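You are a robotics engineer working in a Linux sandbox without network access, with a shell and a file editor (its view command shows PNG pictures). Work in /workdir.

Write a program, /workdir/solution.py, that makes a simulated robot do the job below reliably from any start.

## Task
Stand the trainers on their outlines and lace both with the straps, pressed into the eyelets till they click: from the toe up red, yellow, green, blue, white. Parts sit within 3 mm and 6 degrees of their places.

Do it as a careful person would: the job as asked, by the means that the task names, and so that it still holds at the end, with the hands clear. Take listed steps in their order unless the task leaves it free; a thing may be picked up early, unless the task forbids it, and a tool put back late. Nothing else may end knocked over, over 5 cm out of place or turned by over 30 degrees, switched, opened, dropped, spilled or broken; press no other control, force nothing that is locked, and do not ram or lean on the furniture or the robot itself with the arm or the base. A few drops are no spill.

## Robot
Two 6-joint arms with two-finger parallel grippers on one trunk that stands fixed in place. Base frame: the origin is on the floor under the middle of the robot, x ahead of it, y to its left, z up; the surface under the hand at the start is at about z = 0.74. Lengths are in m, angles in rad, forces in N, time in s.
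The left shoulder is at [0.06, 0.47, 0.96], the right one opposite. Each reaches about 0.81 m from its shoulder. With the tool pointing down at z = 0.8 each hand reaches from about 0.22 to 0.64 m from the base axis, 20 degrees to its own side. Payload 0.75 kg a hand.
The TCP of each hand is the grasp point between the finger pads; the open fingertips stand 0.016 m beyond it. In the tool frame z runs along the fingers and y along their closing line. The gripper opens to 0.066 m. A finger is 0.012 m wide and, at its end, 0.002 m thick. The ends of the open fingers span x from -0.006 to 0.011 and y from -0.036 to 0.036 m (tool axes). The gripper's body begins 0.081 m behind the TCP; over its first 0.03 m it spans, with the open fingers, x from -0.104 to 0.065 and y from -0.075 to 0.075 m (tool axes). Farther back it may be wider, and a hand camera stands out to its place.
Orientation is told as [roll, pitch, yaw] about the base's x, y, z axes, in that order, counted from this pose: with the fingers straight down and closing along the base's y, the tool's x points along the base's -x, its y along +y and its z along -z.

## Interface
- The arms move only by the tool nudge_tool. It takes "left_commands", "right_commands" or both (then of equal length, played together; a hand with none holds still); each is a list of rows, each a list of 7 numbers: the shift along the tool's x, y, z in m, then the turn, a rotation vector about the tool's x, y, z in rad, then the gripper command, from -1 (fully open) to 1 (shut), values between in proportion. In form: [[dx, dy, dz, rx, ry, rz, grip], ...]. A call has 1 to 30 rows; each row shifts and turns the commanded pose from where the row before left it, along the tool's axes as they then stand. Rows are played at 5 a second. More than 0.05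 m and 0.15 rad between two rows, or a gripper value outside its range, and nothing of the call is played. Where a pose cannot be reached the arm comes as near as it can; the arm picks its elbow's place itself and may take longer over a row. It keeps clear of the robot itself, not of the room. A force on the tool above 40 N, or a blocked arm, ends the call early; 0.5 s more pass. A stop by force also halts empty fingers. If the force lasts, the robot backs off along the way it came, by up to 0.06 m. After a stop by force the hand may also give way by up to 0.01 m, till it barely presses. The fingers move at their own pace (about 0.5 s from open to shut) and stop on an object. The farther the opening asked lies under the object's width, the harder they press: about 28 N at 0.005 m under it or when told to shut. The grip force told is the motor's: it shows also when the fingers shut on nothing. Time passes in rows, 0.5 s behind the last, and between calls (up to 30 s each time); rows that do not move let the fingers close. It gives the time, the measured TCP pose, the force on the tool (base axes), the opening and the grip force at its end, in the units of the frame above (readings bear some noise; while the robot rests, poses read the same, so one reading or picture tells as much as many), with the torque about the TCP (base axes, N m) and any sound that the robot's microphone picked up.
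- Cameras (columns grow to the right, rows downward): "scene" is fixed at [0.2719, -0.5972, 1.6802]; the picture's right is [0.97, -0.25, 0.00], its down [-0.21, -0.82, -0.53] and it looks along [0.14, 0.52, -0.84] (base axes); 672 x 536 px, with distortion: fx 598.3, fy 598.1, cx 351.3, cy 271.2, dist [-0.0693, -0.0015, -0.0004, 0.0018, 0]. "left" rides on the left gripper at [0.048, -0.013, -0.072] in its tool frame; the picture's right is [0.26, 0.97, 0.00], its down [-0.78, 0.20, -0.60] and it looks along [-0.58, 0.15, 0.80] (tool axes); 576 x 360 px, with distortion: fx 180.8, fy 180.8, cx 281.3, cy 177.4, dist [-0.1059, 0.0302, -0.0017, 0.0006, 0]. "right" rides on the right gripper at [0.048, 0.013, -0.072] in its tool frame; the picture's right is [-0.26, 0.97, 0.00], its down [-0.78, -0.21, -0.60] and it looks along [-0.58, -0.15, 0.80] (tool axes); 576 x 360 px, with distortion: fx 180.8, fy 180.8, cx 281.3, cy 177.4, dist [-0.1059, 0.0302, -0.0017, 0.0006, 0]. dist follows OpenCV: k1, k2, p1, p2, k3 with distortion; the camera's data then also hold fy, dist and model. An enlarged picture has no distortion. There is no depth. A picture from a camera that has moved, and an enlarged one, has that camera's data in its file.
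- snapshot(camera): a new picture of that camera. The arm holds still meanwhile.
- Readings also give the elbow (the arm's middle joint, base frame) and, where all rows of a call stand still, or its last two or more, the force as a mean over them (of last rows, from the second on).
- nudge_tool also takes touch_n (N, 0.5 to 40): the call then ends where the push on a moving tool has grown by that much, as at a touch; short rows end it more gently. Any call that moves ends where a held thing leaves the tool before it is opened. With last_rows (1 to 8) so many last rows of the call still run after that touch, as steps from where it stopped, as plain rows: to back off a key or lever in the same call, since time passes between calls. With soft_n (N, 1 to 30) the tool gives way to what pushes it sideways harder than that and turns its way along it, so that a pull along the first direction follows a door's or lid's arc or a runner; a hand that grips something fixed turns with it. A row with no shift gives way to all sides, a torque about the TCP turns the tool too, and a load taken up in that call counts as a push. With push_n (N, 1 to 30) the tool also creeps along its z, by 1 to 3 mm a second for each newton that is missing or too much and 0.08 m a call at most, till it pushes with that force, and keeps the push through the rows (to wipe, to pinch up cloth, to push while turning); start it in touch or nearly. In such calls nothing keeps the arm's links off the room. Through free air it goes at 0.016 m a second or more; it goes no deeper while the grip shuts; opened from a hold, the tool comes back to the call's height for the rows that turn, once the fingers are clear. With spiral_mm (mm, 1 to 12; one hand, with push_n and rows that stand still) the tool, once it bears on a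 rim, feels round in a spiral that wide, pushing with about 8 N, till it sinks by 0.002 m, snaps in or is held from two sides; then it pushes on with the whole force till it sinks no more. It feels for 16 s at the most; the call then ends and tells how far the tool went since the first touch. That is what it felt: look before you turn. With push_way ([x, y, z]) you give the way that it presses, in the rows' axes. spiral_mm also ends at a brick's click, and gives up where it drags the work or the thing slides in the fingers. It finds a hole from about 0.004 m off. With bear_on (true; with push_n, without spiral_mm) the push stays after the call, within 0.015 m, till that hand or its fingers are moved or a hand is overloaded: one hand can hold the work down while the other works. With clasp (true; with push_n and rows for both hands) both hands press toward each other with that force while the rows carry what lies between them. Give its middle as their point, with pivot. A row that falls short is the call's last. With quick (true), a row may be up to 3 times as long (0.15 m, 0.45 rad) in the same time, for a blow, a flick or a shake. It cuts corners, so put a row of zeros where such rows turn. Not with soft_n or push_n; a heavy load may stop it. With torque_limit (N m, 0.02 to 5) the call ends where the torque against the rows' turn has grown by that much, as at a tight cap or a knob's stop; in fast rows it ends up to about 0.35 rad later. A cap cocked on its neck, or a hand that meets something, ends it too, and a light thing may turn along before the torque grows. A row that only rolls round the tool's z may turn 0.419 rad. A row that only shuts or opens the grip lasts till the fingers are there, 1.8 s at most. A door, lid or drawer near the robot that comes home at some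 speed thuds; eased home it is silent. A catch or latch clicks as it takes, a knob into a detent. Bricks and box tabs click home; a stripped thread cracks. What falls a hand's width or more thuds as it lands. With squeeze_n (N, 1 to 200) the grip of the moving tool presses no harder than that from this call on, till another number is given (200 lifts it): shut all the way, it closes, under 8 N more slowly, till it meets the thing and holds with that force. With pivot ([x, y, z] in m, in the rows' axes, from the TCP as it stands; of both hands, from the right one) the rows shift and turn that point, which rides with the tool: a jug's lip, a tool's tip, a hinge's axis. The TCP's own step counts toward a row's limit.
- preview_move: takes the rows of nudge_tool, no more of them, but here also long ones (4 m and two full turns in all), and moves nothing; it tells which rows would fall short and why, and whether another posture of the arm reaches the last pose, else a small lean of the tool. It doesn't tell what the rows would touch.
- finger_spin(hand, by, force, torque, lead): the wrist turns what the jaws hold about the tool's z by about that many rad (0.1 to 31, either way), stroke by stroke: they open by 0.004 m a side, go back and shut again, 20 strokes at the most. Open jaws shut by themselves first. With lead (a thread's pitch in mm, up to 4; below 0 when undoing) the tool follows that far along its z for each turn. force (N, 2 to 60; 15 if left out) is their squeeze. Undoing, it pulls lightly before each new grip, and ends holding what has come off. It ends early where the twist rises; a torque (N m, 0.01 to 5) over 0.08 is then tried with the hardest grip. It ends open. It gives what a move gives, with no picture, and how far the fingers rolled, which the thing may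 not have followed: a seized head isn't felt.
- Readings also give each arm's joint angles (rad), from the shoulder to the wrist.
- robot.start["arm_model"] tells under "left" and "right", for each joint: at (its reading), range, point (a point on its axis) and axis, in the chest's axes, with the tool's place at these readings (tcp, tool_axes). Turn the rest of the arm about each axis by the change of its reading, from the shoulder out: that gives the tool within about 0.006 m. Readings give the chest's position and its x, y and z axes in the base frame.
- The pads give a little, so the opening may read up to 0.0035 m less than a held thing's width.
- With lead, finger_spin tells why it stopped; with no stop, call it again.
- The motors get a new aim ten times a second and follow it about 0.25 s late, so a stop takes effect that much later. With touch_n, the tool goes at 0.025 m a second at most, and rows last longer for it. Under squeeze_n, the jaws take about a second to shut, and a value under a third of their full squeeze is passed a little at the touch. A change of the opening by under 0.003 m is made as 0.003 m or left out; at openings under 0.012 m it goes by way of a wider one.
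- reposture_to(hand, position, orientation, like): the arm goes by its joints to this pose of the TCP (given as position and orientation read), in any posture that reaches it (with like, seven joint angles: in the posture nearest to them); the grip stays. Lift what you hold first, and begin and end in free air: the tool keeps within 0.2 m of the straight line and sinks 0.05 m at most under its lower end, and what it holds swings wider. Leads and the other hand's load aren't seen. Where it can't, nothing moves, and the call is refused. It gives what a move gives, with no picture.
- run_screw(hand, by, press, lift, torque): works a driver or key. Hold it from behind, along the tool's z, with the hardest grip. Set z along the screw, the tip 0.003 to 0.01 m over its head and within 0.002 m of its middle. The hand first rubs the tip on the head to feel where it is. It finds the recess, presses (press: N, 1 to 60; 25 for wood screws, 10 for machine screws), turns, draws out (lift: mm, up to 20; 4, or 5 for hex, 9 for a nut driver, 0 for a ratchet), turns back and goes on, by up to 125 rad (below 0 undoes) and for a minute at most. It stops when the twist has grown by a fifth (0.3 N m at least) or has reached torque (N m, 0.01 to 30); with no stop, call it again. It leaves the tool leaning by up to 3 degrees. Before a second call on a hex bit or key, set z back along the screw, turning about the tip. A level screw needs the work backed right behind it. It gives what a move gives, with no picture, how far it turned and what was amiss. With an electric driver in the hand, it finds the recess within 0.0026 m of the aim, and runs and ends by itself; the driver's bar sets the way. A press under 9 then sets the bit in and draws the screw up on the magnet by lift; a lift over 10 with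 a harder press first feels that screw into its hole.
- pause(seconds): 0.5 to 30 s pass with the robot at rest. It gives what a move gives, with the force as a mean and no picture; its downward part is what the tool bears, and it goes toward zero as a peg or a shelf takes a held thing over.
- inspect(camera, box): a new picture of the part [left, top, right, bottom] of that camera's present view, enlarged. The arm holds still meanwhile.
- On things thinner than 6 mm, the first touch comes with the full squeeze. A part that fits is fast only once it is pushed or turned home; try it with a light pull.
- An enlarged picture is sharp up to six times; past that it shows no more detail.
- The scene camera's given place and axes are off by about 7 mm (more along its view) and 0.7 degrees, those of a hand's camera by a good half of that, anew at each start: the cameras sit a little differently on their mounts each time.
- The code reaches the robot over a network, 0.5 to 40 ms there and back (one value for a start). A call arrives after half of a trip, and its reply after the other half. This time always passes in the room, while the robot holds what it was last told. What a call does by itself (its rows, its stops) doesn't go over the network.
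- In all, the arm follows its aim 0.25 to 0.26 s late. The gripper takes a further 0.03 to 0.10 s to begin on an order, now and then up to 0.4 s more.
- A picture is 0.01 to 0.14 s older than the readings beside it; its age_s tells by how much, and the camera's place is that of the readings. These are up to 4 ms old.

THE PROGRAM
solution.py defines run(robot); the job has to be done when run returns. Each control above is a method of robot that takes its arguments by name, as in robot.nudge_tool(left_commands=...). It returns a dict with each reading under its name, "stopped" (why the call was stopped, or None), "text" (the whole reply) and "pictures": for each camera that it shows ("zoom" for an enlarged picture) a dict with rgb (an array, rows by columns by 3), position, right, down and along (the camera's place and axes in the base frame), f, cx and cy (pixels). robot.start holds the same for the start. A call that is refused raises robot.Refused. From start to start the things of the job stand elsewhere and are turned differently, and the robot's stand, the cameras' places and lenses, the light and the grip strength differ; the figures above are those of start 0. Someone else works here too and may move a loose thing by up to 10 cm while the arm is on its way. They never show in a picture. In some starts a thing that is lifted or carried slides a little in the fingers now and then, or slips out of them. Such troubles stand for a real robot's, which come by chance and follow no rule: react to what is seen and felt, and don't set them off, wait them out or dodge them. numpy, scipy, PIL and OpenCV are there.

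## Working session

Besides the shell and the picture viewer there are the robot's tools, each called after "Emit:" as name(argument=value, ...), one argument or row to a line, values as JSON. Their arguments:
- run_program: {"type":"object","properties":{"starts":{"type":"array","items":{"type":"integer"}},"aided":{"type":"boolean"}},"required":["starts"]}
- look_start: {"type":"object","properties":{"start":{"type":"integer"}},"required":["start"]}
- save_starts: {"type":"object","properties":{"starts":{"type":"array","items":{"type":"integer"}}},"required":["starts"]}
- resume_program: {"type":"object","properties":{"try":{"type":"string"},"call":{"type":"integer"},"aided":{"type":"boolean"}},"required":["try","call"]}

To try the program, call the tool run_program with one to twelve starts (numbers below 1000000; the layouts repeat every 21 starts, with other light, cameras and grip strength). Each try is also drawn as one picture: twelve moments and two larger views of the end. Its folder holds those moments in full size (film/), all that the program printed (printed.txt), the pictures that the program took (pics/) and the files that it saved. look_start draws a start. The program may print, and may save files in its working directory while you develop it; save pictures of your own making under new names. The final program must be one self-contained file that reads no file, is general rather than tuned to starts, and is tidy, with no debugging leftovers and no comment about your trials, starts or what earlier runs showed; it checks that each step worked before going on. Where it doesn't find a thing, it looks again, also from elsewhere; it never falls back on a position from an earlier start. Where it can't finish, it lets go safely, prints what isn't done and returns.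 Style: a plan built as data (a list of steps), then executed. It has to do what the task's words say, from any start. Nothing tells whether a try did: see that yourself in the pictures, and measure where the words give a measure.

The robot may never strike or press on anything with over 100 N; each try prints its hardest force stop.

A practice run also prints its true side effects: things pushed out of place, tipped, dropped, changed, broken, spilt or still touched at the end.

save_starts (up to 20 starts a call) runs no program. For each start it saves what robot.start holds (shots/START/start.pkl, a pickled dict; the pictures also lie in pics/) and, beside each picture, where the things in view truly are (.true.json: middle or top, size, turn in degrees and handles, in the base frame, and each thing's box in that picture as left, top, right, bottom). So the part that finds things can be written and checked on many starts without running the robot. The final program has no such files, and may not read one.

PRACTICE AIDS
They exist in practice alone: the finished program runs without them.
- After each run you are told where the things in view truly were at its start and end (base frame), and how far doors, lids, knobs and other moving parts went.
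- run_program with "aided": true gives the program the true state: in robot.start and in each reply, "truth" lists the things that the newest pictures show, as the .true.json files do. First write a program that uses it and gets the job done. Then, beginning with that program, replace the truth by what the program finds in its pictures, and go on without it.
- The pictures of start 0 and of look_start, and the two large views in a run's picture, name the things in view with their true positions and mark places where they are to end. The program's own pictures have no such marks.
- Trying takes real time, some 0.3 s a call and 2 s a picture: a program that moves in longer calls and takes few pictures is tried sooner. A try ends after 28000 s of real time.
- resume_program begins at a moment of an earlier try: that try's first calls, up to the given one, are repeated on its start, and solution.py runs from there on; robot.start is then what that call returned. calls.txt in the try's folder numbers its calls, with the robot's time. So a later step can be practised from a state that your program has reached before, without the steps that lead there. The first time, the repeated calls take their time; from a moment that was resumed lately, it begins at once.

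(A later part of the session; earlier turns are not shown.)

```bash
cd /workdir; cat src/40_arm.py src/50_calibration.py src/60_spotting.py
```

```text
# -------------------------------------------------------------------- arms

MOVING_JOINTS = [0, 1, 3, 4, 5, 6]
AT_REST = np.diag([-1.0, 1, -1])
SCATTER = np.array([1.0, 1.8, 3.0, 3.5, 3.0, 3.5]) * 1e-3
STIFFNESS = np.array([150.0, 205, 205, 45, 50, 10])
ROOM = np.array([0.2, 0.1, 0.55, 0.3, 0.25, 0.25])
ROW_SHIFT, ROW_TURN, MOST_ROWS = 0.048, 0.145, 30


class Arm:
    """One arm: its kinematics, its calibration and what it was last told.

    Poses are true poses of the tip.  The joints' readings are off by constant
    angles, which are learned from pictures; they also trail their aim by a
    sag plus friction, which is learned from every free move.
    """

    def __init__(self, robot, name):
        self.robot, self.name = robot, name
        self.side = 1 if name == "left" else -1
        start = robot.start
        model = start["arm_model"][name]
        points = np.array(model["point"]) + start["chest position"]
        self.shoulder = points[1]
        ends = [points[1], points[3], points[5], np.add(model["tcp"], start["chest position"])]
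        self.links = np.linalg.norm(np.diff(ends, axis=0), axis=1)
        upper = points[3] - points[1]
        self.crank = np.arctan2(np.hypot(*upper[:2]), upper[2]) - model["at"][1]
        self.limits = np.array(model["range"])[MOVING_JOINTS].T + [[0.004], [-0.004]]
        self.limits[0, 2] = self.crank + 0.1
        self.limits[0, 4] = 0.1
        self.offsets, self.calibrated, self.sounds = np.zeros(6), False, []
        self.parked = self.tip_at(np.array([-1.85 * self.side, -0.6, 2.35, 0, 0.95, 0]))
        self.note(start)
        self.aim = self.joints.copy()
        self.grip = -1.0
        self.lens = start["pictures"][name]
        self.mount = inverse(self.tip) @ camera_pose(self.lens)
        self.lag = np.array([[0, -8, 0, 0, 0, 0], [3, 17, 9, 6, 5, 5]]).T * 1e-3
        self.lag_doubt = np.array([np.diag([s, s / 2]) ** 2 for s in self.lag[:, 1]])

    def tool(self, q):
        turn = rot(Z * q[0])
        forearm = turn @ rot(Y * (q[1] + q[2]))
        hand = forearm @ rot(Z * q[3]) @ rot(Y * q[4]) @ rot(Z * q[5])
        ways = np.c_[turn @ rot(Y * (q[1] + self.crank))[:, 2], forearm[:, 2], hand[:, 2]]
        return pose(hand, self.shoulder + ways @ self.links)

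    def solve(self, tool):
        """Joint angles for a pose of the tool; the arm stretches toward what is too far."""
        upper, fore, hand = self.links
        wrist = tool[:3, 3] - hand * tool[:3, 2] - self.shoulder
        bend = np.arccos(np.clip((wrist @ wrist - upper ** 2 - fore ** 2) / (2 * upper * fore), -1, 1))
        lean = (np.arctan2(np.hypot(*wrist[:2]), wrist[2])
                - np.arctan2(fore * np.sin(bend), upper + fore * np.cos(bend)))
        waist = np.arctan2(wrist[1], wrist[0])
        r = (rot(Z * waist) @ rot(Y * (lean + bend))).T @ tool[:3, :3]
        return np.array([waist, lean - self.crank, bend + self.crank, np.arctan2(r[1, 2], r[0, 2]),
                         np.arccos(np.clip(r[2, 2], -1, 1)), np.arctan2(r[2, 1], -r[2, 0])])

    def tip_at(self, joints):
        return self.tool(joints + self.offsets) @ TIP

    @property
    def tip(self):
        return self.tip_at(self.joints)

    def joints_for(self, tip):
        return self.solve(tip @ inverse(TIP)) - self.offsets

    def strain(self, tip):
        """How near a pose brings the joints to the ends of their ranges; infinite if beyond."""
        q = self.joints_for(tip)
        room = np.minimum(q - self.limits[0], self.limits[1] - q) / ROOM
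        return (np.maximum(1 - room, 0) ** 2).sum() if room.min() > 0 else np.inf

    def reaches(self, tip):
        return self.strain(tip) < np.inf

    def note(self, reply):
        turn = Rotation.from_euler("xyz", reply[self.name + "_orientation"]).as_matrix()
        self.joints = self.solve(pose(turn @ AT_REST, reply[self.name + "_position"]))
        self.opening = reply[self.name + "_gripper_width"]
        self.force = np.array(reply[self.name + "_contact_force"])
        self.sounds += re.findall("snap|pop", str(reply.get("heard")))
        self.reply = reply

    def set_opening(self, opening):
        """Choose the opening that the next rows ask for."""
        self.grip = float(np.clip(1 - 2 * opening / FULL_OPENING, -1, 1))

    def rows_to(self, aims):
        """Rows that lead the commanded pose through these joint angles."""
        rows, last = [], self.aim
        for aim in aims:
            six = between(self.tool(last), self.tool(aim))
            parts = max(np.linalg.norm(six[:3]) / ROW_SHIFT, np.linalg.norm(six[3:]) / ROW_TURN)
            if parts > 1:
                self.aim, before = last, self.aim
                rows += self.rows_to(np.linspace(last, aim, int(parts) + 2)[1:])
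                self.aim = before
            else:
                rows.append([*map(float, six), self.grip])
            last = aim
        return rows

    def play(self, aims, **options):
        """Send the arm through these aims and return the last reply."""
        rows = self.rows_to(aims)
        for first in range(0, len(rows), MOST_ROWS):
            reply = self.robot.nudge_tool(
                **{self.name + "_commands": rows[first:first + MOST_ROWS]}, **options)
            self.note(reply)
            if "out of reach" in reply["text"]:
                self.regain_aim()
                return dict(reply, stopped="a pose was out of reach")
            if reply["stopped"]:
                self.aim = self.joints
                return reply
        self.aim = np.array(aims[-1])
        return reply

    def regain_aim(self):
        """After a row has fallen short the commanded pose is unknown; name one just above the hand."""
        self.aim = self.joints
        above = shift(Z * 0.02) @ self.tool(self.joints)
        try:
            self.note(self.robot.reposture_to(
                hand=self.name, position=above[:3, 3].tolist(), like=self.reply[self.name + "_joint angles"],
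                orientation=Rotation.from_matrix(above[:3, :3] @ AT_REST).as_euler("xyz").tolist()))
        except self.robot.Refused:
            return
        self.aim = self.solve(above)

    def follow(self, path, rest=0, learn=True, **options):
        """Move the joints along a path, leading each by as much as it trails."""
        start, last, aims = self.joints, self.joints, []
        for q in path:
            way = np.where(abs(q - last) * len(path) > [4e-4, 4e-4, 6e-4, 3e-3, 1e-3, 3e-3],
                           np.sign(q - last), 0)
            aims.append(np.clip(q + self.lag[:, 0] + way * self.lag[:, 1], *self.limits))
            pace, last = abs(q - last), q
        reply = self.play(aims + aims[-1:] * rest, **options)
        if learn and not reply["stopped"]:
            self.learn_lag(way, pace * 0.5 ** rest, self.joints - start, path[-1] - start)
        return reply

    def learn_lag(self, way, pace, moved, wanted):
        travel = np.linalg.norm(moved)
        for j in range(6):
            size = self.lag[j, 1]
            self.lag_doubt[j] += np.diag([0.12 + min(travel, 1) * 0.6, 0.06 + min(travel, 1) * 0.2]) ** 2 * size ** 2
            if way[j]:
                trail = self.aim[j] - self.joints[j]
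                if abs(wanted[j]) > 1e-3 and moved[j] / wanted[j] < 0.25:
                    trail += way[j] * 0.12 * size
                h = np.array([1, way[j]])
                gain = self.lag_doubt[j] @ h / (h @ self.lag_doubt[j] @ h + (SCATTER[j] + 0.1 * pace[j]) ** 2)
                self.lag[j] += gain * (trail - h @ self.lag[j])
                self.lag_doubt[j] -= np.outer(gain, h @ self.lag_doubt[j])
                self.lag[j, 1] = np.clip(self.lag[j, 1], 1.5e-3, 0.03)

    def line(self, target, stride=0.03, start=None):
        """Joint angles along the straight way to a pose."""
        start = self.tip if start is None else start
        six = between(start, target)
        count = int(max(np.linalg.norm(six[:3]) / stride, np.linalg.norm(six[3:]) / 0.13)) + 1
        return [self.joints_for(start @ step(six * k / count)) for k in range(1, count + 1)]

    def swing(self, target, start=None):
        """Joint angles along the way to a pose on which all joints turn evenly."""
        first = self.joints if start is None else self.joints_for(start)
        last = self.joints_for(target)
        marks = [self.tool(q) for q in np.linspace(first, last, 9)]
        count = max(max(gap(a, b) / 0.042, angle(a, b) / 0.135) for a, b in zip(marks, marks[1:]))
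        return list(np.linspace(first, last, int(8 * count) + 2)[1:])

    def move(self, *targets, stride=0.03, rest=1, **options):
        """Go straight through these poses."""
        path, start = [], self.tip
        for target in targets:
            if not self.reaches(target):
                raise Failed(f"the {self.name} arm cannot reach there")
            path += self.line(target, stride, start)
            start = target
        return self.follow(path, rest, **options)

    def raised(self, tip):
        """The pose straight above this one at which the hand clears all that stands."""
        lowest = min(carry(tip, HAND)[:, 2].min(), tip[2, 3])
        return shift(Z * max(CLEAR - lowest, 0)) @ tip

    def way_to(self, target):
        """Joint angles along the way up, across and down to a pose."""
        up, over = self.raised(self.tip), self.raised(target)
        path = self.line(up, 0.04) if gap(up, self.tip) > 0.005 else []
        path += path[-1:] + [self.joints_for(self.raised(self.tip_at(q))) for q in self.swing(over, up)]
        if gap(over, target) > 0.005:
            path += path[-1:] + self.line(target, 0.035, over)
        return path

    def is_free(self, target, *further):
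        """Whether the way to a pose, and on through further ones, keeps clear of the robot itself."""
        way = self.way_to(target)
        tools = [self.tool(q) for q in (self.aim, *way[::-max(len(way) // 8, 1)][::-1],
                                        *map(self.joints_for, further))]
        rows = [[*map(float, between(a, b)), self.grip] for a, b in zip(tools, tools[1:])]
        return "fall short" not in self.robot.preview_move(**{self.name + "_commands": rows})["text"]

    def travel(self, target):
        """Go up, across and down to a pose; near full stretch, friction alone may stop a move."""
        if not self.reaches(target):
            raise Failed(f"the {self.name} arm cannot reach there")
        for _ in range(3):
            near = gap(self.tip, target) < 0.06 and angle(self.tip, target) < 0.3
            stopped = self.follow(self.line(target) if near else self.way_to(target), rest=1)["stopped"]
            if not stopped or "force" not in stopped:
                return
        raise Failed("a move was stopped: " + stopped)

    def rest(self, pushing=0.0):
        """Stay where the hand is, pressing down with no more than this force."""
        self.play([self.joints + self.lag[:, 0] + self.leads_for(-Z * pushing, self.joints)])

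    def leads_for(self, force, joints):
        """By how much the aims must lead the joints for the tip to push with a force."""
        here = self.tip_at(joints)[:3, 3]
        levers = np.array([self.tip_at(joints + d)[:3, 3] - here for d in np.eye(6) * 1e-4]) / 1e-4
        return levers @ force / STIFFNESS

    def work_fingers(self, opening, **options):
        """Open or shut without moving."""
        self.set_opening(opening)
        return self.play([self.aim], **options)

    def view(self, point, tilt, azimuth, distance, roll=0.0, lead=17 * DEG):
        """Bring the camera to see a point along a slanted way, by lead clear of the tool's axis."""
        for more in np.arange(0, 50, 5) * DEG:
            way = downward(tilt + more, azimuth)
            turn = frame(way, heading(azimuth + 90 * DEG + roll), point)[:3, :3] @ rot(Y * lead)
            view = pose(turn, point - way * distance - turn @ self.mount[:3, 3])
            view = shift(way * gap(view, self.raised(view)) / way[2]) @ view
            if self.strain(view) < 0.3 and self.is_free(view):
                self.travel(view)
                return True
        return False

    def look(self, points, margin=0.01):
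        """An enlarged picture of these points from the hand's camera."""
        data = enlarge(self.robot, self.name, self.lens, self.tip @ self.mount, points, margin)
        picture = Picture(data, self.tip @ self.mount, self.joints)
        picture.hide(finger_solid(self.opening, 0.045), self.tip)
        return picture


def enlarge(robot, camera, lens, where, points, margin):
    """The camera's data and enlarged picture for a box round these points."""
    local = carry(inverse(where), np.reshape(points, (-1, 3)))
    local = np.vstack([local + margin * d for d in (X, -X, Y, -Y)])
    local[:, 2] = np.maximum(local[:, 2], np.linalg.norm(local[:, :2], axis=1) / 2)
    matrix = np.array([[lens["f"], 0, lens["cx"]], [0, lens.get("fy", lens["f"]), lens["cy"]], [0, 0, 1]])
    uv = cv2.projectPoints(local, np.zeros(3), np.zeros(3), matrix,
                           np.asarray(lens.get("dist", np.zeros(5)), float))[0].reshape(-1, 2)
    size = np.array(lens["rgb"].shape[1::-1])
    low, high = np.clip(uv.min(0), 0, size), np.clip(uv.max(0), 0, size)
    half = size / 2 * np.clip(((high - low) / size).max(), 1 / 6, 1)
    middle = np.clip((low + high) / 2, half, size - half)
    box = [int(round(v)) for v in (*(middle - half), *(middle + half))]
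    return robot.inspect(camera=camera, box=box)["pictures"]["zoom"]


def survey(robot):
    """The workspace as the scene camera shows it, pieced together from enlarged pictures."""
    lens = robot.start["pictures"]["scene"]
    where, tile = camera_pose(lens), np.array(lens["rgb"].shape[1::-1])
    f = np.linalg.norm(where[:3, 3] - WORKSPACE.mean(0)) / (0.7 * MM)
    local = carry(inverse(where), lattice(*WORKSPACE, 0.02))
    uv = local[:, :2] / local[:, 2:] * f
    low, size = uv.min(0), np.ptp(uv, axis=0).astype(int)
    rgb, hidden = np.zeros((*size[::-1], 3), np.uint8), np.ones(size[::-1], np.uint8)
    part = size / np.ceil(size / (0.97 * tile))
    for corner in np.unique(np.minimum((uv - low) // part, np.round(size / part) - 1), axis=0):
        edges = (low + part * (corner + lattice([-0.05] * 2, [1.05] * 2, 2))) / f
        data = enlarge(robot, "scene", lens, where, carry(where, np.c_[edges, np.ones(4)]), 0)
        zoom = f / data["f"]
        warp = np.c_[np.eye(2) * zoom, -low - zoom * np.array([data["cx"], data["cy"]])]
        covered = cv2.warpAffine(np.full(tile[::-1], 255, np.uint8), warp, size) == 255
        rgb[covered], hidden[covered] = cv2.warpAffine(data["rgb"], warp, size)[covered], 0
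    picture = Picture(dict(rgb=rgb, f=f, cx=-low[0], cy=-low[1]), where)
    picture.hidden = hidden
    return picture


def together(*moves):
    """Lead both arms through their paths at once; each move is (arm, path)."""
    plans = {arm: [q + arm.lag[:, 0] for q in path] for arm, path in moves}
    rows = {arm: arm.rows_to(aims) for arm, aims in plans.items()}
    count = max(map(len, rows.values())) + 2
    for arm in rows:
        rows[arm] += [[0.0] * 6 + [arm.grip]] * (count - len(rows[arm]))
    for first in range(0, count, MOST_ROWS):
        reply = arm.robot.nudge_tool(**{arm.name + "_commands": rows[arm][first:first + MOST_ROWS]
                                        for arm in rows})
        for arm in rows:
            arm.note(reply)
            arm.aim = arm.joints if reply["stopped"] else plans[arm][-1]
        if reply["stopped"]:
            raise Failed("a move was stopped: " + str(reply["stopped"]))


# ------------------------------------------------------------- calibration

def find_fingers(arm):
    """Learn where the camera sits by the fingertips in its picture; False if unclear."""
    fingers = finger_solid(arm.opening)
    ends = np.array([lump[:4].mean(0) for lump in fingers.lumps])
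    picture = arm.look(carry(arm.tip, ends), 0.016)
    picture.hidden[:] = 0
    rows, columns = np.mgrid[:picture.size[1], :picture.size[0]]
    seen = []
    for lump, uv in zip(fingers.lumps, picture.project(carry(arm.tip, ends))):
        near = np.hypot(columns - uv[0], rows - uv[1]) < 0.1 * picture.f
        seen.append(uv + slide(picture, Solid([lump]), "finger", arm.tip, 0.012, near)[0])
    off = least_squares(lambda d: (picture.project(carry(arm.tip, ends + d)) - seen).ravel(),
                        np.zeros(3), x_scale=MM).x
    fit = Fit(picture, fingers, "finger", arm.tip @ shift(off), spread(10, 0.4), 2 * MM)
    if fit.support < 0.6 or gap(fit.pose, arm.tip) > 0.015:
        return False
    arm.mount = inverse(fit.pose) @ picture.pose
    return True


def learn_offsets(arm, outlines, trainers):
    """Learn the joints' offsets from views of an outline and of a standing trainer.

    Returns the pose of the outline.
    """
    def seen(fit, x):
        camera = arm.tool(fit.picture.joints + x[:6]) @ TIP @ arm.mount @ step(x[10:])
        return camera @ inverse(fit.picture.pose) @ fit.pose

    def residuals(x):
        misses = [between(flat(*x[6:10]), seen(fit, x)) / spread(0.6, 0.3) for fit in outlines]
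        for fit in trainers:
            stands = seen(fit, x)
            misses.append([(stands[2, 3] - TABLE) / MM, *stands[:2, 2] / (0.4 * DEG)])
        return np.concatenate([*misses, x[:6] / (1.7 * DEG), [(x[8] - BOARD) / MM],
                               x[10:] / spread(0.5, 0.25)])

    first = outlines[0].pose
    x = np.r_[arm.offsets, first[:2, 3], BOARD, yaw_of(first), np.zeros(6)]
    x = least_squares(residuals, x, x_scale=0.01, loss="soft_l1").x
    arm.offsets = x[:6]
    return flat(*x[6:10])


# --------------------------------------------------------- the table's top

RESTS = np.array([flat(0, 0, TABLE + BLOCK_HALF[1], yaw) @ pose(rot(X * 90 * DEG))
                  for yaw in np.arange(0, 360, 8) * DEG]
                 + [flat(0, 0, RACK, yaw) for yaw in np.arange(0, 180, 7.5) * DEG])


def square(size):
    return np.ones((int(size) | 1,) * 2, np.uint8)


def is_lying(strap):
    return abs(strap[..., 2, 1]) > 0.7


def colour_at(picture, uv):
    levels = {colour: sample(picture.layer(colour), uv[None])[0, 0] for colour in COLOURS}
    levels["white"] = 0.2
    return max(levels, key=levels.get)


def spot_straps(picture, colour, near, radius):
    """For each thin thing of this colour near a point: a score and the likeliest poses at rest."""
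    scale = picture.f / max(picture.local(near)[2], 0.05)
    ridges = cv2.morphologyEx(picture.layer(colour), cv2.MORPH_TOPHAT, square(0.022 * scale))
    ridges *= picture.hidden == 0
    faint = 0.07 if colour == "white" else 0.2
    heat = blur(cv2.morphologyEx(np.minimum(ridges / faint, 2), cv2.MORPH_OPEN, square(3.5 * MM * scale)),
                3 * MM * scale)
    peaks = np.argwhere((heat == cv2.dilate(heat, square(0.014 * scale))) & (heat > 0.5))[:, ::-1]
    peaks = peaks[np.linalg.norm((picture.on_level(peaks, TABLE) - near)[:, :2], axis=1) < radius]
    ridges = blur(ridges, 0.4 * MM * scale)
    middles = np.array([lump.mean(0) for lump in STRAPS[colour].lumps])
    middles = np.array([carry(rest, middles) for rest in RESTS]) + Z * (colour == "white") * 2 * MM
    blocks = middles[:, 0]
    nudges = lattice([-4 * MM] * 2, [4 * MM] * 2, 1.2 * MM) * scale
    weights = np.ones(middles.shape[:2])
    weights[np.ix_(~is_lying(RESTS), [2, 7])] = 0
    found = []
    for peak in peaks:
        if colour_at(picture, peak) != colour:
            continue
        places = picture.on_level(np.tile(peak, (len(RESTS), 1)), blocks[:, 2])
        inside = picture.project(middles + (places - blocks)[:, None])
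        along = unit(inside[:, [1]] - inside[:, [6]]) * 8 * MM * scale
        across = along[..., ::-1] * [1, -1]
        band = inside[:, [4, 9]]
        beside = np.hstack([band + across, band - across, inside[:, [1]] + along, inside[:, [6]] - along])
        on, off = (sample(ridges, uv.reshape(1, -1, 2) + nudges[:, None]).reshape(len(nudges), *uv.shape[:2])
                   for uv in (inside, beside))
        full = 0.55 * ridges[peak[1], peak[0]] + 0.1 * faint
        on, off = np.minimum(on / full, 1), np.minimum(off / full, 1)
        scores = (on * weights).sum(2) / weights.sum(1) - 0.7 * off.mean(2) - 0.3 * off.max(2)
        best = np.argsort(-scores.max(0))[:4]
        places = picture.on_level(peak + nudges[scores.argmax(0)[best]], blocks[best, 2])
        found.append((scores.max(), [shift(p - blocks[k]) @ RESTS[k] for p, k in zip(places, best)]))
    found.sort(key=lambda entry: -entry[0])
    return [(score, poses) for k, (score, poses) in enumerate(found)
            if score > 0.3 and all(gap(poses[0], other[0]) > 0.03 for _, other in found[:k])]


def fit_resting(picture, colour, guess, reach=2.5 * MM):
    doubt = spread([5, 6, 5], [1.5, 8, 1.5]) if is_lying(guess) else spread([5, 5, 6], [2, 4, 8])
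    return Fit(picture, STRAPS[colour], colour, guess, doubt, reach)


class Ground:
    """How high things may stand, judged by where the scene camera sees bare table or wood."""

    LOW, HIGH, SPACING = np.array([0.0, -0.7]), np.array([1.0, 0.8]), 5 * MM

    def __init__(self, picture, board):
        self.picture = picture
        r, g, b = cv2.split(np.log(blur(picture.rgb.astype(np.float32), 2) + 10))
        tones = np.dstack([g, r - b, g - (r + b) / 2])
        smooth = picture.hidden == 0
        for layer in (r, g, b):
            smooth &= np.hypot(*np.gradient(layer)) < 0.009
        count, patch = cv2.connectedComponents(
            cv2.morphologyEx(smooth.astype(np.uint8), cv2.MORPH_OPEN, square(5)), connectivity=4)
        area = np.bincount(patch.ravel())
        tone = np.array([np.bincount(patch.ravel(), layer.ravel()) / area for layer in cv2.split(tones)]).T
        uv = picture.project(carry(board, lattice([-0.3, -0.2, -0.012], [-0.2, 0.2, -0.012], 0.01)))
        column, row = uv[picture.shows(uv)].astype(int).T
        table = tone[1 + np.bincount(patch[row, column], minlength=count)[1:].argmax()]
        alike = (area > 1500) & (abs(tone - table - [-0.3, 0, 0]) < [0.42, 0.04, 0.02]).all(1)
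        alike[0] = False
        wood = cv2.inRange(tones, table + [-0.7, 0.22, 0.005], table + [0.5, 0.82, 0.115]) // 255
        wood = cv2.morphologyEx(wood, cv2.MORPH_OPEN, square(9))
        self.table = cv2.dilate(alike[patch].astype(np.uint8), square(7))
        self.bare = cv2.morphologyEx(self.table | wood, cv2.MORPH_CLOSE, square(31))
        x, y = np.meshgrid(*(np.arange(a, b, self.SPACING) for a, b in zip(self.LOW, self.HIGH)))
        cells = np.dstack([x, y, np.full_like(x, TABLE)])
        heights = np.full(x.shape, 0.15, np.float32)
        for height in np.arange(0.142, 0.01, -0.01):
            heights[self.sees(self.bare, cells + Z * height)] = height
        heights = cv2.morphologyEx(heights, cv2.MORPH_OPEN, square(3))
        heights[self.sees(wood, cells + Z * (RACK - TABLE))] = RACK - TABLE + 0.016
        heights[self.sees(self.table, cells)] = 0
        self.heights = blur(cv2.dilate(heights, square(3)), 0.8)

    def height(self, points):
        return sample(self.heights, ((points[:, :2] - self.LOW) / self.SPACING)[None])[0]

    def sees(self, mask, points):
        uv = self.picture.project(points).astype(np.float32)
        return cv2.remap(mask, uv[..., 0], uv[..., 1], cv2.INTER_NEAREST) > 0

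    def surrounds(self, point):
        """The share of bare ground in a ring round a point."""
        return self.sees(self.bare, (point + np.vstack([circle(24) * 0.025, circle(24) * 0.045]))[None]).mean()
```

```bash
cd /workdir; cat src/70_trainer.py src/75_grasps.py
```

```text
# ---------------------------------------------------------------- trainers

class Trainer:
    """One trainer, its outline, and the arm on its side, in whose eyes both are known."""

    def __init__(self, cell, arm):
        self.cell, self.arm = cell, arm
        self.name = "right trainer" if arm.side > 0 else "left trainer"
        self.eyelets, self.outline = Eyelets(arm.side > 0), Outline(arm.side > 0)
        self.middle = self.eyelets.points.mean(0)
        self.pose = self.place = self.place_in_scene = self.outline_fits = self.grasp = None
        self.seats = {colour: flat(*pair.mean(0) + Z * SEAT_HEIGHT, 90 * DEG)
                      for colour, pair in zip(COLOURS, self.eyelets.pairs)}
        self.laced = []

    def find_outline(self):
        """Measure the outline from several sides, which also calibrates the arm."""
        guess, fits = self.cell.board @ shift(Y * self.arm.side * OUTLINES_APART / 2), []
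        in_scene, inward = guess, -self.arm.side * DEG
        for reach in (0.012, 0.004):
            in_scene = Fit(self.cell.scene, self.outline, "paint", in_scene,
                           spread([8, 8, 0.1], [0.1, 0.1, 3]), reach, 0.05).pose
        for tilt, azimuth, distance, roll in ((25, 40, 0.25, 70), (35, 35, 0.27, 0), (30, 10, 0.33, -40),
                                              (45, 0, 0.3, 0), (40, 20, 0.33, 30), (50, 10, 0.27, -20)):
            if not self.arm.view(guess[:3, 3], tilt * DEG, azimuth * inward, distance, roll * inward, 24 * DEG):
                continue
            picture = self.arm.look(carry(guess, self.outline.points), 0.025)
            fit = Fit(picture, self.outline, "paint", guess, spread(20, 4), 0.03, 0.05)
            fit = Fit(picture, self.outline, "paint", fit.pose, spread(20, 4), 0.008, 0.05)
            if fit.support > 0.75 and fit.count > 80:
                fits.append(fit)
                guess = learn_offsets(self.arm, fits, [])
            if len(fits) == 4:
                break
        if len(fits) < 2:
            raise Failed(f"the outline of the {self.name} was not seen")
        self.place, self.place_in_scene, self.outline_fits = guess, in_scene, fits

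    def fit(self, picture, guess, doubt):
        """Fit the eyelets that the straps laced so far leave in view."""
        for colour in self.laced:
            picture.hide(STRAPS[colour], guess @ self.seats[colour])
        return fit_eyelets(picture, self.eyelets, guess, doubt)

    def track(self, guess, doubt=spread(5, 3)):
        """The trainer's pose by its eyelets, if it is still about where it was."""
        fit = self.fit(self.arm.look(carry(guess, self.eyelets.points), 0.016), guess, doubt)
        return fit if fit.support > 0.7 - 0.03 * len(self.laced) and fit.count > 100 - 16 * len(self.laced) else None

    def find(self):
        """Find the trainer afresh: where it last was, else by the scene camera, else by looking round."""
        def beside(x, y):
            return shift(Z * (TABLE - BOARD)) @ self.place @ shift([x, self.arm.side * y, 0])

        def hints():
            yield self.pose
            for afresh in (False, True):
                yield spot_eyelets(self.cell.survey(afresh), self.eyelets,
                                   carry(beside(0, 0.14), self.middle), 0.19)
            for x, y in ((0, 0.14), (-0.12, 0.14), (0, 0), (0, 0.26), (-0.12, 0.26)):
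                yield beside(x, y)

        for hint in hints():
            if hint is None:
                continue
            near = carry(hint, self.middle)
            if not self.arm.view(near, 35 * DEG, np.clip(yaw_of(hint), -40 * DEG, 40 * DEG), 0.19):
                continue
            for radius in (0.075, 0.15):
                guess = find_eyelets(self.arm.look(near, radius), self.eyelets, near, radius + 0.04)
                if guess is None or self.arm.side * between(self.place, guess)[1] < -0.06:
                    continue
                fit = self.track(guess, spread(10, 8))
                if fit:
                    self.pose = fit.pose
                    return fit
        raise Failed(f"the {self.name} was not found")

    @property
    def to_scene(self):
        """What turns a pose as this arm knows it into one as the scene camera sees it."""
        return self.place_in_scene @ inverse(self.place)

    def is_home(self):
        """Whether it stands flat between its pegs, which leave it under 2 mm of play."""
        off = between(self.place, self.pose)
        return (np.hypot(*off[:2]) < 8 * MM and abs(off[2]) < 4 * MM
                and np.hypot(*off[3:5]) < 1.7 * DEG and abs(off[5]) < 3 * DEG)

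    def take(self):
        """Pinch the nearer eyelet flap over the trainer's middle; False if it had moved."""
        arm = self.arm
        grasps = [frame(downward(tilt * DEG, 0), Y, [0.014, arm.side * 0.0297, 0.096]) for tilt in (30, 20, 10, 40)]
        self.grasp = min(grasps, key=lambda grasp: sum(
            arm.strain(shift(Z * height) @ where @ grasp) for where in (self.pose, self.place) for height in (0, 0.06)))
        arm.set_opening(0.027)
        for back, go in ((0.04, arm.travel), (0.026, arm.move), (0.016, arm.move)):
            go(self.pose @ self.grasp @ shift(-Z * back))
            fit = self.track(self.pose)
            if not fit:
                return False
            self.pose = fit.pose
            if back < 0.03 and np.hypot(*between(self.pose @ self.grasp, arm.tip)[:2]) < 2 * MM:
                break
        arm.move(self.pose @ self.grasp @ shift(Z * MM), stride=0.004, learn=False)
        arm.work_fingers(0)
        fit = self.track(self.pose)
        if not fit or not 0.0145 < arm.opening < 0.024:
            return False
        self.pose = fit.pose
        off = between(self.pose @ self.grasp, arm.tip)
        return abs(off[0]) < 6 * MM and off[2] > -4 * MM

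    def carry_to(self, where, stride=0.012, **options):
        """Move the held trainer to a pose and see how it sits then; False if it has slipped."""
        arm = self.arm
        held = inverse(arm.tip) @ self.pose
        arm.move(where @ inverse(held), stride=stride, **options)
        fit = self.track(arm.tip @ held, spread(5, 5)) if arm.opening > 0.012 else None
        if fit:
            self.pose = fit.pose
        return fit is not None

    def set_down(self):
        """Lift the held trainer over the pegs and lower it between them; False if it slipped."""
        over = 0.052
        level = flat(*self.pose[:2, 3], BOARD + over, yaw_of(self.pose))
        if not (self.carry_to(shift(Z * 0.02) @ self.pose, 0.006) and self.carry_to(level)
                and self.carry_to(shift(Z * over) @ self.place, 0.02)):
            return False
        for x, y in ((-0.5, 0), (-0.5, 3), (-0.5, -3), (-3.5, 0), (2.5, 0)):
            aim = self.place @ shift([x * MM, y * MM, 0])
            for height in (0.044, 0.038, 0.033, 0.028):
                if not self.carry_to(shift(Z * height) @ aim, 0.004):
                    return False
                off = between(aim, self.pose)
                if np.hypot(*off[:2]) < 1.3 * MM and abs(off[5]) < 0.4 * DEG:
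                    break
            if not self.carry_to(shift(-Z * 0.006) @ aim, 0.005, learn=False):
                return False
            if between(self.place, self.pose)[2] < 6 * MM:
                return True
            if not self.carry_to(shift(Z * over) @ self.place, 0.008):
                return False
        return False

    def let_go(self):
        arm = self.arm
        arm.rest()
        arm.work_fingers(0.027)
        arm.move(arm.tip @ shift(-Z * 0.035), stride=0.012, learn=False)

    def stand(self):
        """Stand the trainer on its outline."""
        self.find_outline()
        fit = self.find()
        self.place = learn_offsets(self.arm, self.outline_fits, [fit])
        self.pose = self.arm.tip @ self.arm.mount @ inverse(fit.picture.pose) @ fit.pose
        for _ in range(6):
            if self.is_home():
                return
            lag = self.arm.lag.copy()
            if self.take():
                self.set_down()
            self.arm.lag = lag
            self.let_go()
            self.arm.set_opening(FULL_OPENING)
            self.find()
        raise Failed(f"the {self.name} is not on its outline")


# ------------------------------------------------------------------ grasps

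class Grasp:
    """Where the tip goes in a strap's axes, and where it sits once the fingers have shut.

    A grasp that laces can carry the strap straight into the eyelets; with any
    other the strap is first laid where such a grasp is possible.
    """

    def __init__(self, held, width, laces=False, cost=0.0, askew=(0, 0)):
        self.held, self.width, self.laces, self.cost = held, width, laces, cost
        yaw, roll = askew
        self.tip = shift(BLOCK) @ pose(rot(Y * yaw)) @ shift(-BLOCK) @ held @ pose(rot(X * roll))


def by_the_ends(slant, flip):
    """Pinch the block's ends just above the band, slanted from over the strap toward its side."""
    low = 4.95 * abs(np.cos(slant)) - 4.07
    tip = frame([0, -np.sin(slant), -np.cos(slant)], flip * X, [0, low * MM, 0])
    back, across = np.mgrid[0:12:25j, 0:1:41j].reshape(2, -1)
    pad = np.c_[(9.9 + 0.538 * back) * across - 4.95 - 0.339 * back, 0 * back, -back]
    _, y, z = carry(tip, pad * MM).T / MM
    band = 6.6 + 1.7 * np.sqrt(np.maximum(1 - (y / 3.23) ** 2, 0))
    return shift(Z * MM * ((band - z)[abs(y) < 3.23].max() + 0.2)) @ tip


def across_the_block(down, closing, lean):
    """Pinch two long faces of the block, leaning along the strap."""
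    depth = 4.07 - 4.95 * abs(np.sin(lean)) if down[1] else 1.5
    return frame(down * np.cos(lean) + X * np.sin(lean), closing,
                 BLOCK + MM * (down * depth + X * 2.5 * np.sin(lean)))


def all_grasps():
    length, width, height = 2 * BLOCK_HALF
    grasps = [Grasp(by_the_ends(slant * DEG, flip), length, True, cost) for slant, flip, cost in (
        (54, 1, 0), (50, 1, 0.01), (60, 1, 0.02), (46, 1, 0.03), (66, 1, 0.1), (54, -1, 0.15), (46, -1, 0.2))]
    for flip in (1, -1):
        plain = [(by_the_ends(slant * DEG, flip), length, 0.0008 * abs(slant - 75))
                 for slant in (0, 25, 44, 54, 66, 78, 90, 102, 114, 124, 134)]
        for lean in (0, -15, 15, -28, 28, -38, 38, -46, 46):
            plain += [(across_the_block(-Y, flip * Z, lean * DEG), height, 0.0008 * abs(lean)),
                      (across_the_block(-Z, flip * Y, lean * DEG), width, 0.0008 * abs(lean))]
        grasps += [Grasp(held, size, False, 0.3 + cost + (abs(yaw) + 1.5 * abs(roll)) / 100,
                         (yaw * DEG, roll * DEG))
                   for held, size, cost in plain for yaw in (0, -15, 15) for roll in (0, -10, 10)]
    return grasps


GRASPS = all_grasps()
HALF_TURN = pose(rot(Z * np.pi))
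REACHING = np.vstack([HAND] + [finger_solid(0.026, back).points[[4, 5, 6, 7, 12, 13, 14, 15]]
                               for back in (0.035, 0.05, 0.065, 0.08)])
```

```bash
cd /workdir; cat src/80_strap.py src/90_main.py
```

```text
# ------------------------------------------------------------------ straps

class Strap:
    """One strap on its way from the table into its trainer's eyelets."""

    def __init__(self, trainer, colour):
        self.trainer, self.colour, self.arm, self.cell = trainer, colour, trainer.arm, trainer.cell
        self.name = f"{colour} strap of the {trainer.name}"
        self.solid, self.row = STRAPS[colour], COLOURS.index(colour)
        self.pose = self.held = None
        self.eyelets_seen = False

    @property
    def seat(self):
        """The strap's pose once it has clicked in."""
        return self.trainer.pose @ self.trainer.seats[self.colour]

    # Finding it

    def is_fair_game(self, strap):
        """Whether a place is on this arm's side and off the board."""
        x, y, _ = between(self.trainer.place, strap)[:3] * [1, self.arm.side, 1]
        return y > -0.18 and x < 0.24 and not (abs(x) < 0.17 and y < 0.06)

    def scene_hints(self, afresh):
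        """Where the scene camera suggests such a strap, the likeliest first."""
        scene, hints = self.cell.survey(afresh), []
        near = carry(self.trainer.place_in_scene, [-0.05, self.arm.side * 0.17, 0])
        for score, guesses in spot_straps(scene, self.colour, near, 0.45):
            strap = inverse(self.trainer.to_scene) @ guesses[0]
            if self.is_fair_game(strap) and len(hints) < 10:
                score += max(fit_resting(scene, self.colour, guess).support for guess in guesses[:3])
                score += 0.2 * self.cell.ground.surrounds(guesses[0][:3, 3])
                outward = self.arm.side * between(self.trainer.place, strap)[1]
                hints.append((score + 3 * min(outward, 0.04), strap[:3, 3]))
        return [place for _, place in sorted(hints, key=lambda hint: -hint[0])]

    def seek_near(self, place, radii):
        """Look down on a place; True if the strap is there."""
        away = place - self.arm.shoulder
        if not self.arm.view(place, 10 * DEG, np.arctan2(away[1], away[0]), 0.2, lead=10 * DEG):
            return False
        for radius in radii:
            picture = self.arm.look(place, radius)
            for _, guesses in spot_straps(picture, self.colour, place, radius + 0.04)[:4]:
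                if not self.is_fair_game(guesses[0]):
                    continue
                fit = max((fit_resting(picture, self.colour, guess) for guess in guesses),
                          key=lambda fit: fit.support)
                if fit.support > 0.4 and radius > 0.06:
                    picture = self.arm.look(carry(fit.pose, self.solid.points))
                    fit = fit_resting(picture, self.colour, fit.pose)
                if fit.support > 0.6 and fit.count > 60:
                    self.pose = fit.pose
                    return True
        return False

    def find(self):
        """Find the strap: where it last was, else by the scene camera, else by looking round."""
        if self.pose is not None and self.seek_near(np.r_[self.pose[:2, 3], TABLE], (0.05, 0.14)):
            return
        for afresh in (False, True) if self.pose is None else (True,):
            for place in self.scene_hints(afresh)[:3 if afresh else 1]:
                if self.seek_near(place, (0.05, 0.14)):
                    return
        for x, y in ((0.12, 0.18), (0.08, 0.35), (-0.07, 0.33), (-0.07, 0.17), (-0.24, 0.33),
                     (-0.24, 0.15), (-0.25, -0.03)):
            if self.seek_near(carry(self.trainer.place, [x, self.arm.side * y, 0]), (0.13,)):
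                return
        raise Failed(f"the {self.name} was not found")

    def track(self):
        """Measure the resting strap again from close by; False if it is no longer there."""
        picture = self.arm.look(carry(self.pose, self.solid.points), 0.012)
        block = carry(self.pose, BLOCK)
        moved = picture.project(block) + slide(picture, self.solid, self.colour, self.pose, 0.009)[0]
        guess = shift(picture.on_level([moved], block[2])[0] - block) @ self.pose
        fit = fit_resting(picture, self.colour, guess)
        if fit.support < 0.5:
            return False
        self.pose = fit.pose
        return True

    # Taking it

    def trouble(self, tip):
        """How badly the hand would sit at a pose: near the arm's limits, or deep in what may stand there."""
        if tip[2, 2] > -np.cos(57 * DEG):
            return np.inf
        strain = self.arm.strain(tip) + self.arm.strain(tip @ shift(-Z * 0.045))
        if strain == np.inf:
            return strain
        points = carry(self.trainer.to_scene @ tip, REACHING)
        room = points[:, 2] - TABLE - self.cell.ground.height(points)
        return 0.15 * strain + 10 * np.maximum(0.008 - room, 0).sum()

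    def lacing_strain(self, held):
        return sum(self.arm.strain(shift(Z * height) @ self.seat @ held) for height in (0, 0.03))

    def lacing_grasps(self):
        """The grasps that can set this strap into its eyelets, each with its cost."""
        costs = {grasp: grasp.cost + 0.3 * self.lacing_strain(grasp.held) for grasp in GRASPS if grasp.laces}
        return {grasp: cost for grasp, cost in costs.items() if cost < np.inf}

    def cheapest_free(self, options):
        """Of options (cost, tip, ...), the cheapest at which the arm keeps clear of the robot itself."""
        blocked = []
        for option in sorted((option for option in options if option[0] < np.inf), key=lambda option: option[0]):
            tip = option[1]
            if len(blocked) < 40 and not any(gap(tip, other) < 0.02 and angle(tip, other) < 0.25 for other in blocked):
                if self.arm.is_free(tip @ shift(-Z * 0.045), shift(-Z * 0.003) @ tip):
                    return option
                blocked.append(tip)
        raise Failed(f"the {self.name} is out of reach")

    def choose_grasp(self, tried):
        """The best grasp; the strap's pose is turned end for end if that suits it."""
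        costs = {grasp: grasp.cost for grasp in GRASPS if not grasp.laces} | self.lacing_grasps()
        _, _, self.pose, grasp = self.cheapest_free(
            (cost + 0.15 * tried.count(grasp) + self.trouble(strap @ grasp.tip), strap @ grasp.tip, strap, grasp)
            for strap in (self.pose, self.pose @ HALF_TURN) for grasp, cost in costs.items())
        return grasp

    def check_hold(self, doubt=spread([0.5, 1, 1], [4, 1.5, 1.5]), also=()):
        """See how the strap sits in the fingers; the picture, or None if it has gone."""
        arm = self.arm
        if arm.opening < 0.005:
            return None
        guess = arm.tip @ inverse(self.held)
        picture = arm.look(np.vstack([carry(guess, self.solid.points), *also]), 0.008)
        fit = Fit(picture, self.solid, self.colour, guess, doubt, 2 * MM)
        if fit.support < 0.6:
            again = Fit(picture, self.solid, self.colour, guess, 4 * doubt, 7 * MM)
            fit = max(fit, again, key=lambda fit: fit.support)
        self.pose = fit.pose if fit.support > 0.4 else guess
        self.held = inverse(self.pose) @ arm.tip
        picture.hide(self.solid, self.pose)
        return picture

    def take(self, grasp):
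        """Close in on the strap, pinch it and lift it; False if that did not work."""
        arm = self.arm
        arm.set_opening(grasp.width + 0.01)
        for back, go in ((0.045, arm.travel), (0.024, arm.move), (0.013, arm.move), (0.009, arm.move)):
            target = self.pose @ grasp.tip @ shift(-Z * back)
            if not arm.reaches(target):
                return False
            go(target)
            if not self.track():
                return False
            if back < 0.02 and np.hypot(*between(self.pose @ grasp.tip, arm.tip)[:2]) < 1.6 * MM:
                break
        target = shift(-Z * MM) @ self.pose @ grasp.tip @ shift(Z * 0.5 * MM)
        arm.follow(arm.line(target, 0.004), rest=1, learn=False)
        arm.work_fingers(0)
        if not -3 * MM < arm.opening - grasp.width < 1.5 * MM:
            return False
        self.held = grasp.held
        arm.follow(arm.line(shift(Z * 0.03) @ arm.tip, 0.008), rest=1, learn=False)
        return self.check_hold(spread([1, 2, 2], [8, 3, 3])) is not None

    def is_fit_to_lace(self):
        """Whether the strap is held squarely, by its block's ends, with the eyelets to come in view."""
        slant = np.arctan2(-self.held[1, 2], -self.held[2, 2])
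        return (38 * DEG < slant < 69 * DEG and abs(self.held[0, 1]) > np.cos(10 * DEG)
                and self.lacing_strain(self.held) < np.inf)

    def open_fingers(self, pushing=0.0):
        self.arm.rest(pushing)
        self.arm.work_fingers(min(max(self.arm.opening, 0.012) + 0.009, FULL_OPENING))

    def back_off(self):
        self.arm.follow(self.arm.line(self.arm.tip @ shift(-Z * 0.025), 0.008), rest=1, learn=False)

    def places_aside(self):
        """Ways to leave the held strap on bare table: on its side, or on its pins so that it keels over."""
        grasps = self.lacing_grasps()
        for x, y in lattice([-0.28, 0.03], [-0.02, 0.24], 0.036):
            place = carry(self.trainer.place, [x, self.arm.side * y, 0]) * [1, 1, 0]
            around = carry(self.trainer.to_scene, place + np.vstack([circle(12) * r for r in (0.015, 0.03, 0.045)]))
            clutter = 30 * self.cell.ground.height(around).mean()
            for yaw in np.arange(0, 360, 20) * DEG if clutter < 0.5 else ():
                lying = flat(*place, yaw) @ RESTS[0]
                cost = clutter + 0.1 * np.hypot(x + 0.1, y - 0.13) + min(
                    cost + self.trouble(end @ grasp.tip)
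                    for grasp, cost in grasps.items() for end in (lying, lying @ HALF_TURN))
                for roll, toll in ((90, 0), (55, 0.3), (30, 0.4)) if cost < np.inf else ():
                    strap = flat(*place, yaw) @ pose(rot(X * roll * DEG))
                    strap[2, 3] = TABLE - carry(strap, self.solid.points)[:, 2].min()
                    for end in (strap, strap @ HALF_TURN):
                        yield cost + toll + self.trouble(end @ self.held), end @ self.held, end

    def put_aside(self):
        """Leave the held strap where it can be taken for lacing; whether its pose is still known."""
        arm = self.arm
        _, _, strap = self.cheapest_free(self.places_aside())
        arm.travel(shift(Z * 0.02) @ strap @ self.held)
        if self.check_hold() is None:
            return False
        arm.follow(arm.line(shift(-Z * MM) @ strap @ self.held, 0.005), rest=1, learn=False)
        self.pose = arm.tip @ inverse(self.held)
        self.pose[2, 3] = strap[2, 3]
        self.open_fingers()
        self.back_off()
        return abs(strap[2, 1]) > 0.95

    # Lacing it

    def measure(self):
        """See the held strap and the eyelets together; its shift and turn from its seat, or None."""
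        trainer = self.trainer
        picture = self.check_hold(also=carry(trainer.pose, trainer.eyelets.pairs[self.row:self.row + 3]))
        if picture is None:
            return None
        fit = trainer.fit(picture, trainer.pose, spread(4, 0.7))
        if fit.support > 0.55 and fit.count > 20:
            trainer.pose = fit.pose
            self.eyelets_seen = True
        return between(self.seat, self.pose)

    def lead_to(self, before, above, go=None, **options):
        """Move the held strap to a place before and above its seat, in millimetres, and measure."""
        (go or self.arm.move)(self.seat @ shift(MM * np.array([0, before, above])) @ self.held, **options)
        return self.measure()

    def has_clicked(self):
        return self.arm.sounds[-1:] == ["snap"]

    def press(self):
        """Push the threaded strap straight down, harder and harder, till it clicks."""
        arm = self.arm
        aim, leads = arm.aim, arm.leads_for(-Z, arm.joints)
        for force in range(4, 33, 4):
            if self.has_clicked() or arm.play([aim + force * leads] * 2)["stopped"]:
                break

    def line_up(self):
        """Bring the pins to just over the eyelets; False if the strap has gone or sits badly."""
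        for before, above in ((4, 17), (0, 12), (0, 11), (0, 10.5), (0, 10)):
            off = self.lead_to(before, above, stride=0.004)
            if off is None or not self.is_fit_to_lace():
                return False
            if np.hypot(*off[:2]) < 1.3 * MM and abs(off[5]) < 1.5 * DEG:
                break
        return True

    def thread(self):
        """Lower the pins into the eyelets, press, and let go if the strap has clicked in."""
        arm = self.arm
        arm.sounds.clear()
        self.eyelets_seen = False
        if self.lead_to(12, 26, arm.travel) is None:
            return False
        for _ in range(4):
            if not (self.line_up() and self.eyelets_seen):
                return False
            off = self.lead_to(0, -1.5, stride=0.003, learn=False)
            if off is None:
                return False
            threaded = np.hypot(*off[:2]) < 2.6 * MM and off[2] < 4 * MM and abs(off[3]) < 8 * DEG
            for _ in range(3 if threaded or self.has_clicked() else 0):
                self.press()
                if not self.has_clicked():
                    break
                self.open_fingers(pushing=4)
                if self.has_clicked():
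                    self.back_off()
                    return True
                arm.work_fingers(0)
            arm.rest()
            arm.move(shift(Z * 0.016) @ arm.tip, stride=0.005, learn=False)
        return False

    def is_seated(self):
        """Look whether the strap sits in its eyelets."""
        picture = self.arm.look(carry(self.seat, self.solid.points), 0.015)
        fit = Fit(picture, SEATED[self.colour], self.colour, self.seat, spread(4, 6), 3 * MM)
        off = between(self.seat, fit.pose)
        return fit.support > 0.25 and np.linalg.norm(off[:3]) < 6 * MM and np.linalg.norm(off[3:]) < 14 * DEG

    def lace(self):
        """Take the strap, set it into its eyelets and press it home."""
        arm, tried, known = self.arm, [], False
        for _ in range(10):
            if not known:
                self.find()
            grasp = self.choose_grasp(tried)
            tried.append(grasp)
            known = False
            if not self.take(grasp):
                self.open_fingers()
                self.back_off()
            elif grasp.laces and self.is_fit_to_lace() and self.thread():
                if not (self.has_clicked() and self.is_seated()):
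                    raise Failed(f"the {self.name} has not stayed in")
                self.trainer.laced.append(self.colour)
                return
            elif arm.opening > 0.005:
                known = self.put_aside()
        raise Failed(f"the {self.name} is not laced")


# ----------------------------------------------------------------- the job

class Cell:
    """The robot and what it knows of the table."""

    def __init__(self, robot):
        self.robot = robot
        self.arms = {name: Arm(robot, name) for name in ("left", "right")}
        self.trainers = {"left": Trainer(self, self.arms["right"]),
                         "right": Trainer(self, self.arms["left"])}
        self.scene = self.board = self.ground = None

    def park(self, arms=None):
        moves = [(arm, arm.way_to(arm.parked)) for arm in arms or self.arms.values()
                 if gap(arm.tip, arm.parked) > 0.05]
        if moves:
            together(*moves)

    def survey(self, afresh=True):
        if afresh or self.scene is None:
            self.park()
            self.scene = survey(self.robot)
            if self.board is None:
                self.board = spot_board(self.scene)
            self.ground = Ground(self.scene, self.board)
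        return self.scene

    def get_ready(self):
        """Learn where the hands' cameras sit, and find the board."""
        for arm in self.arms.values():
            arm.set_opening(FULL_OPENING)
        for y in (0.3, 0.15, 0.36, 0.22):
            unknown = [arm for arm in self.arms.values() if not arm.calibrated]
            if unknown:
                together(*[(arm, arm.way_to(frame(-Z, Y, [0.25, arm.side * y, 0.95]))) for arm in unknown])
            for arm in unknown:
                arm.calibrated = find_fingers(arm)
        self.survey()
```

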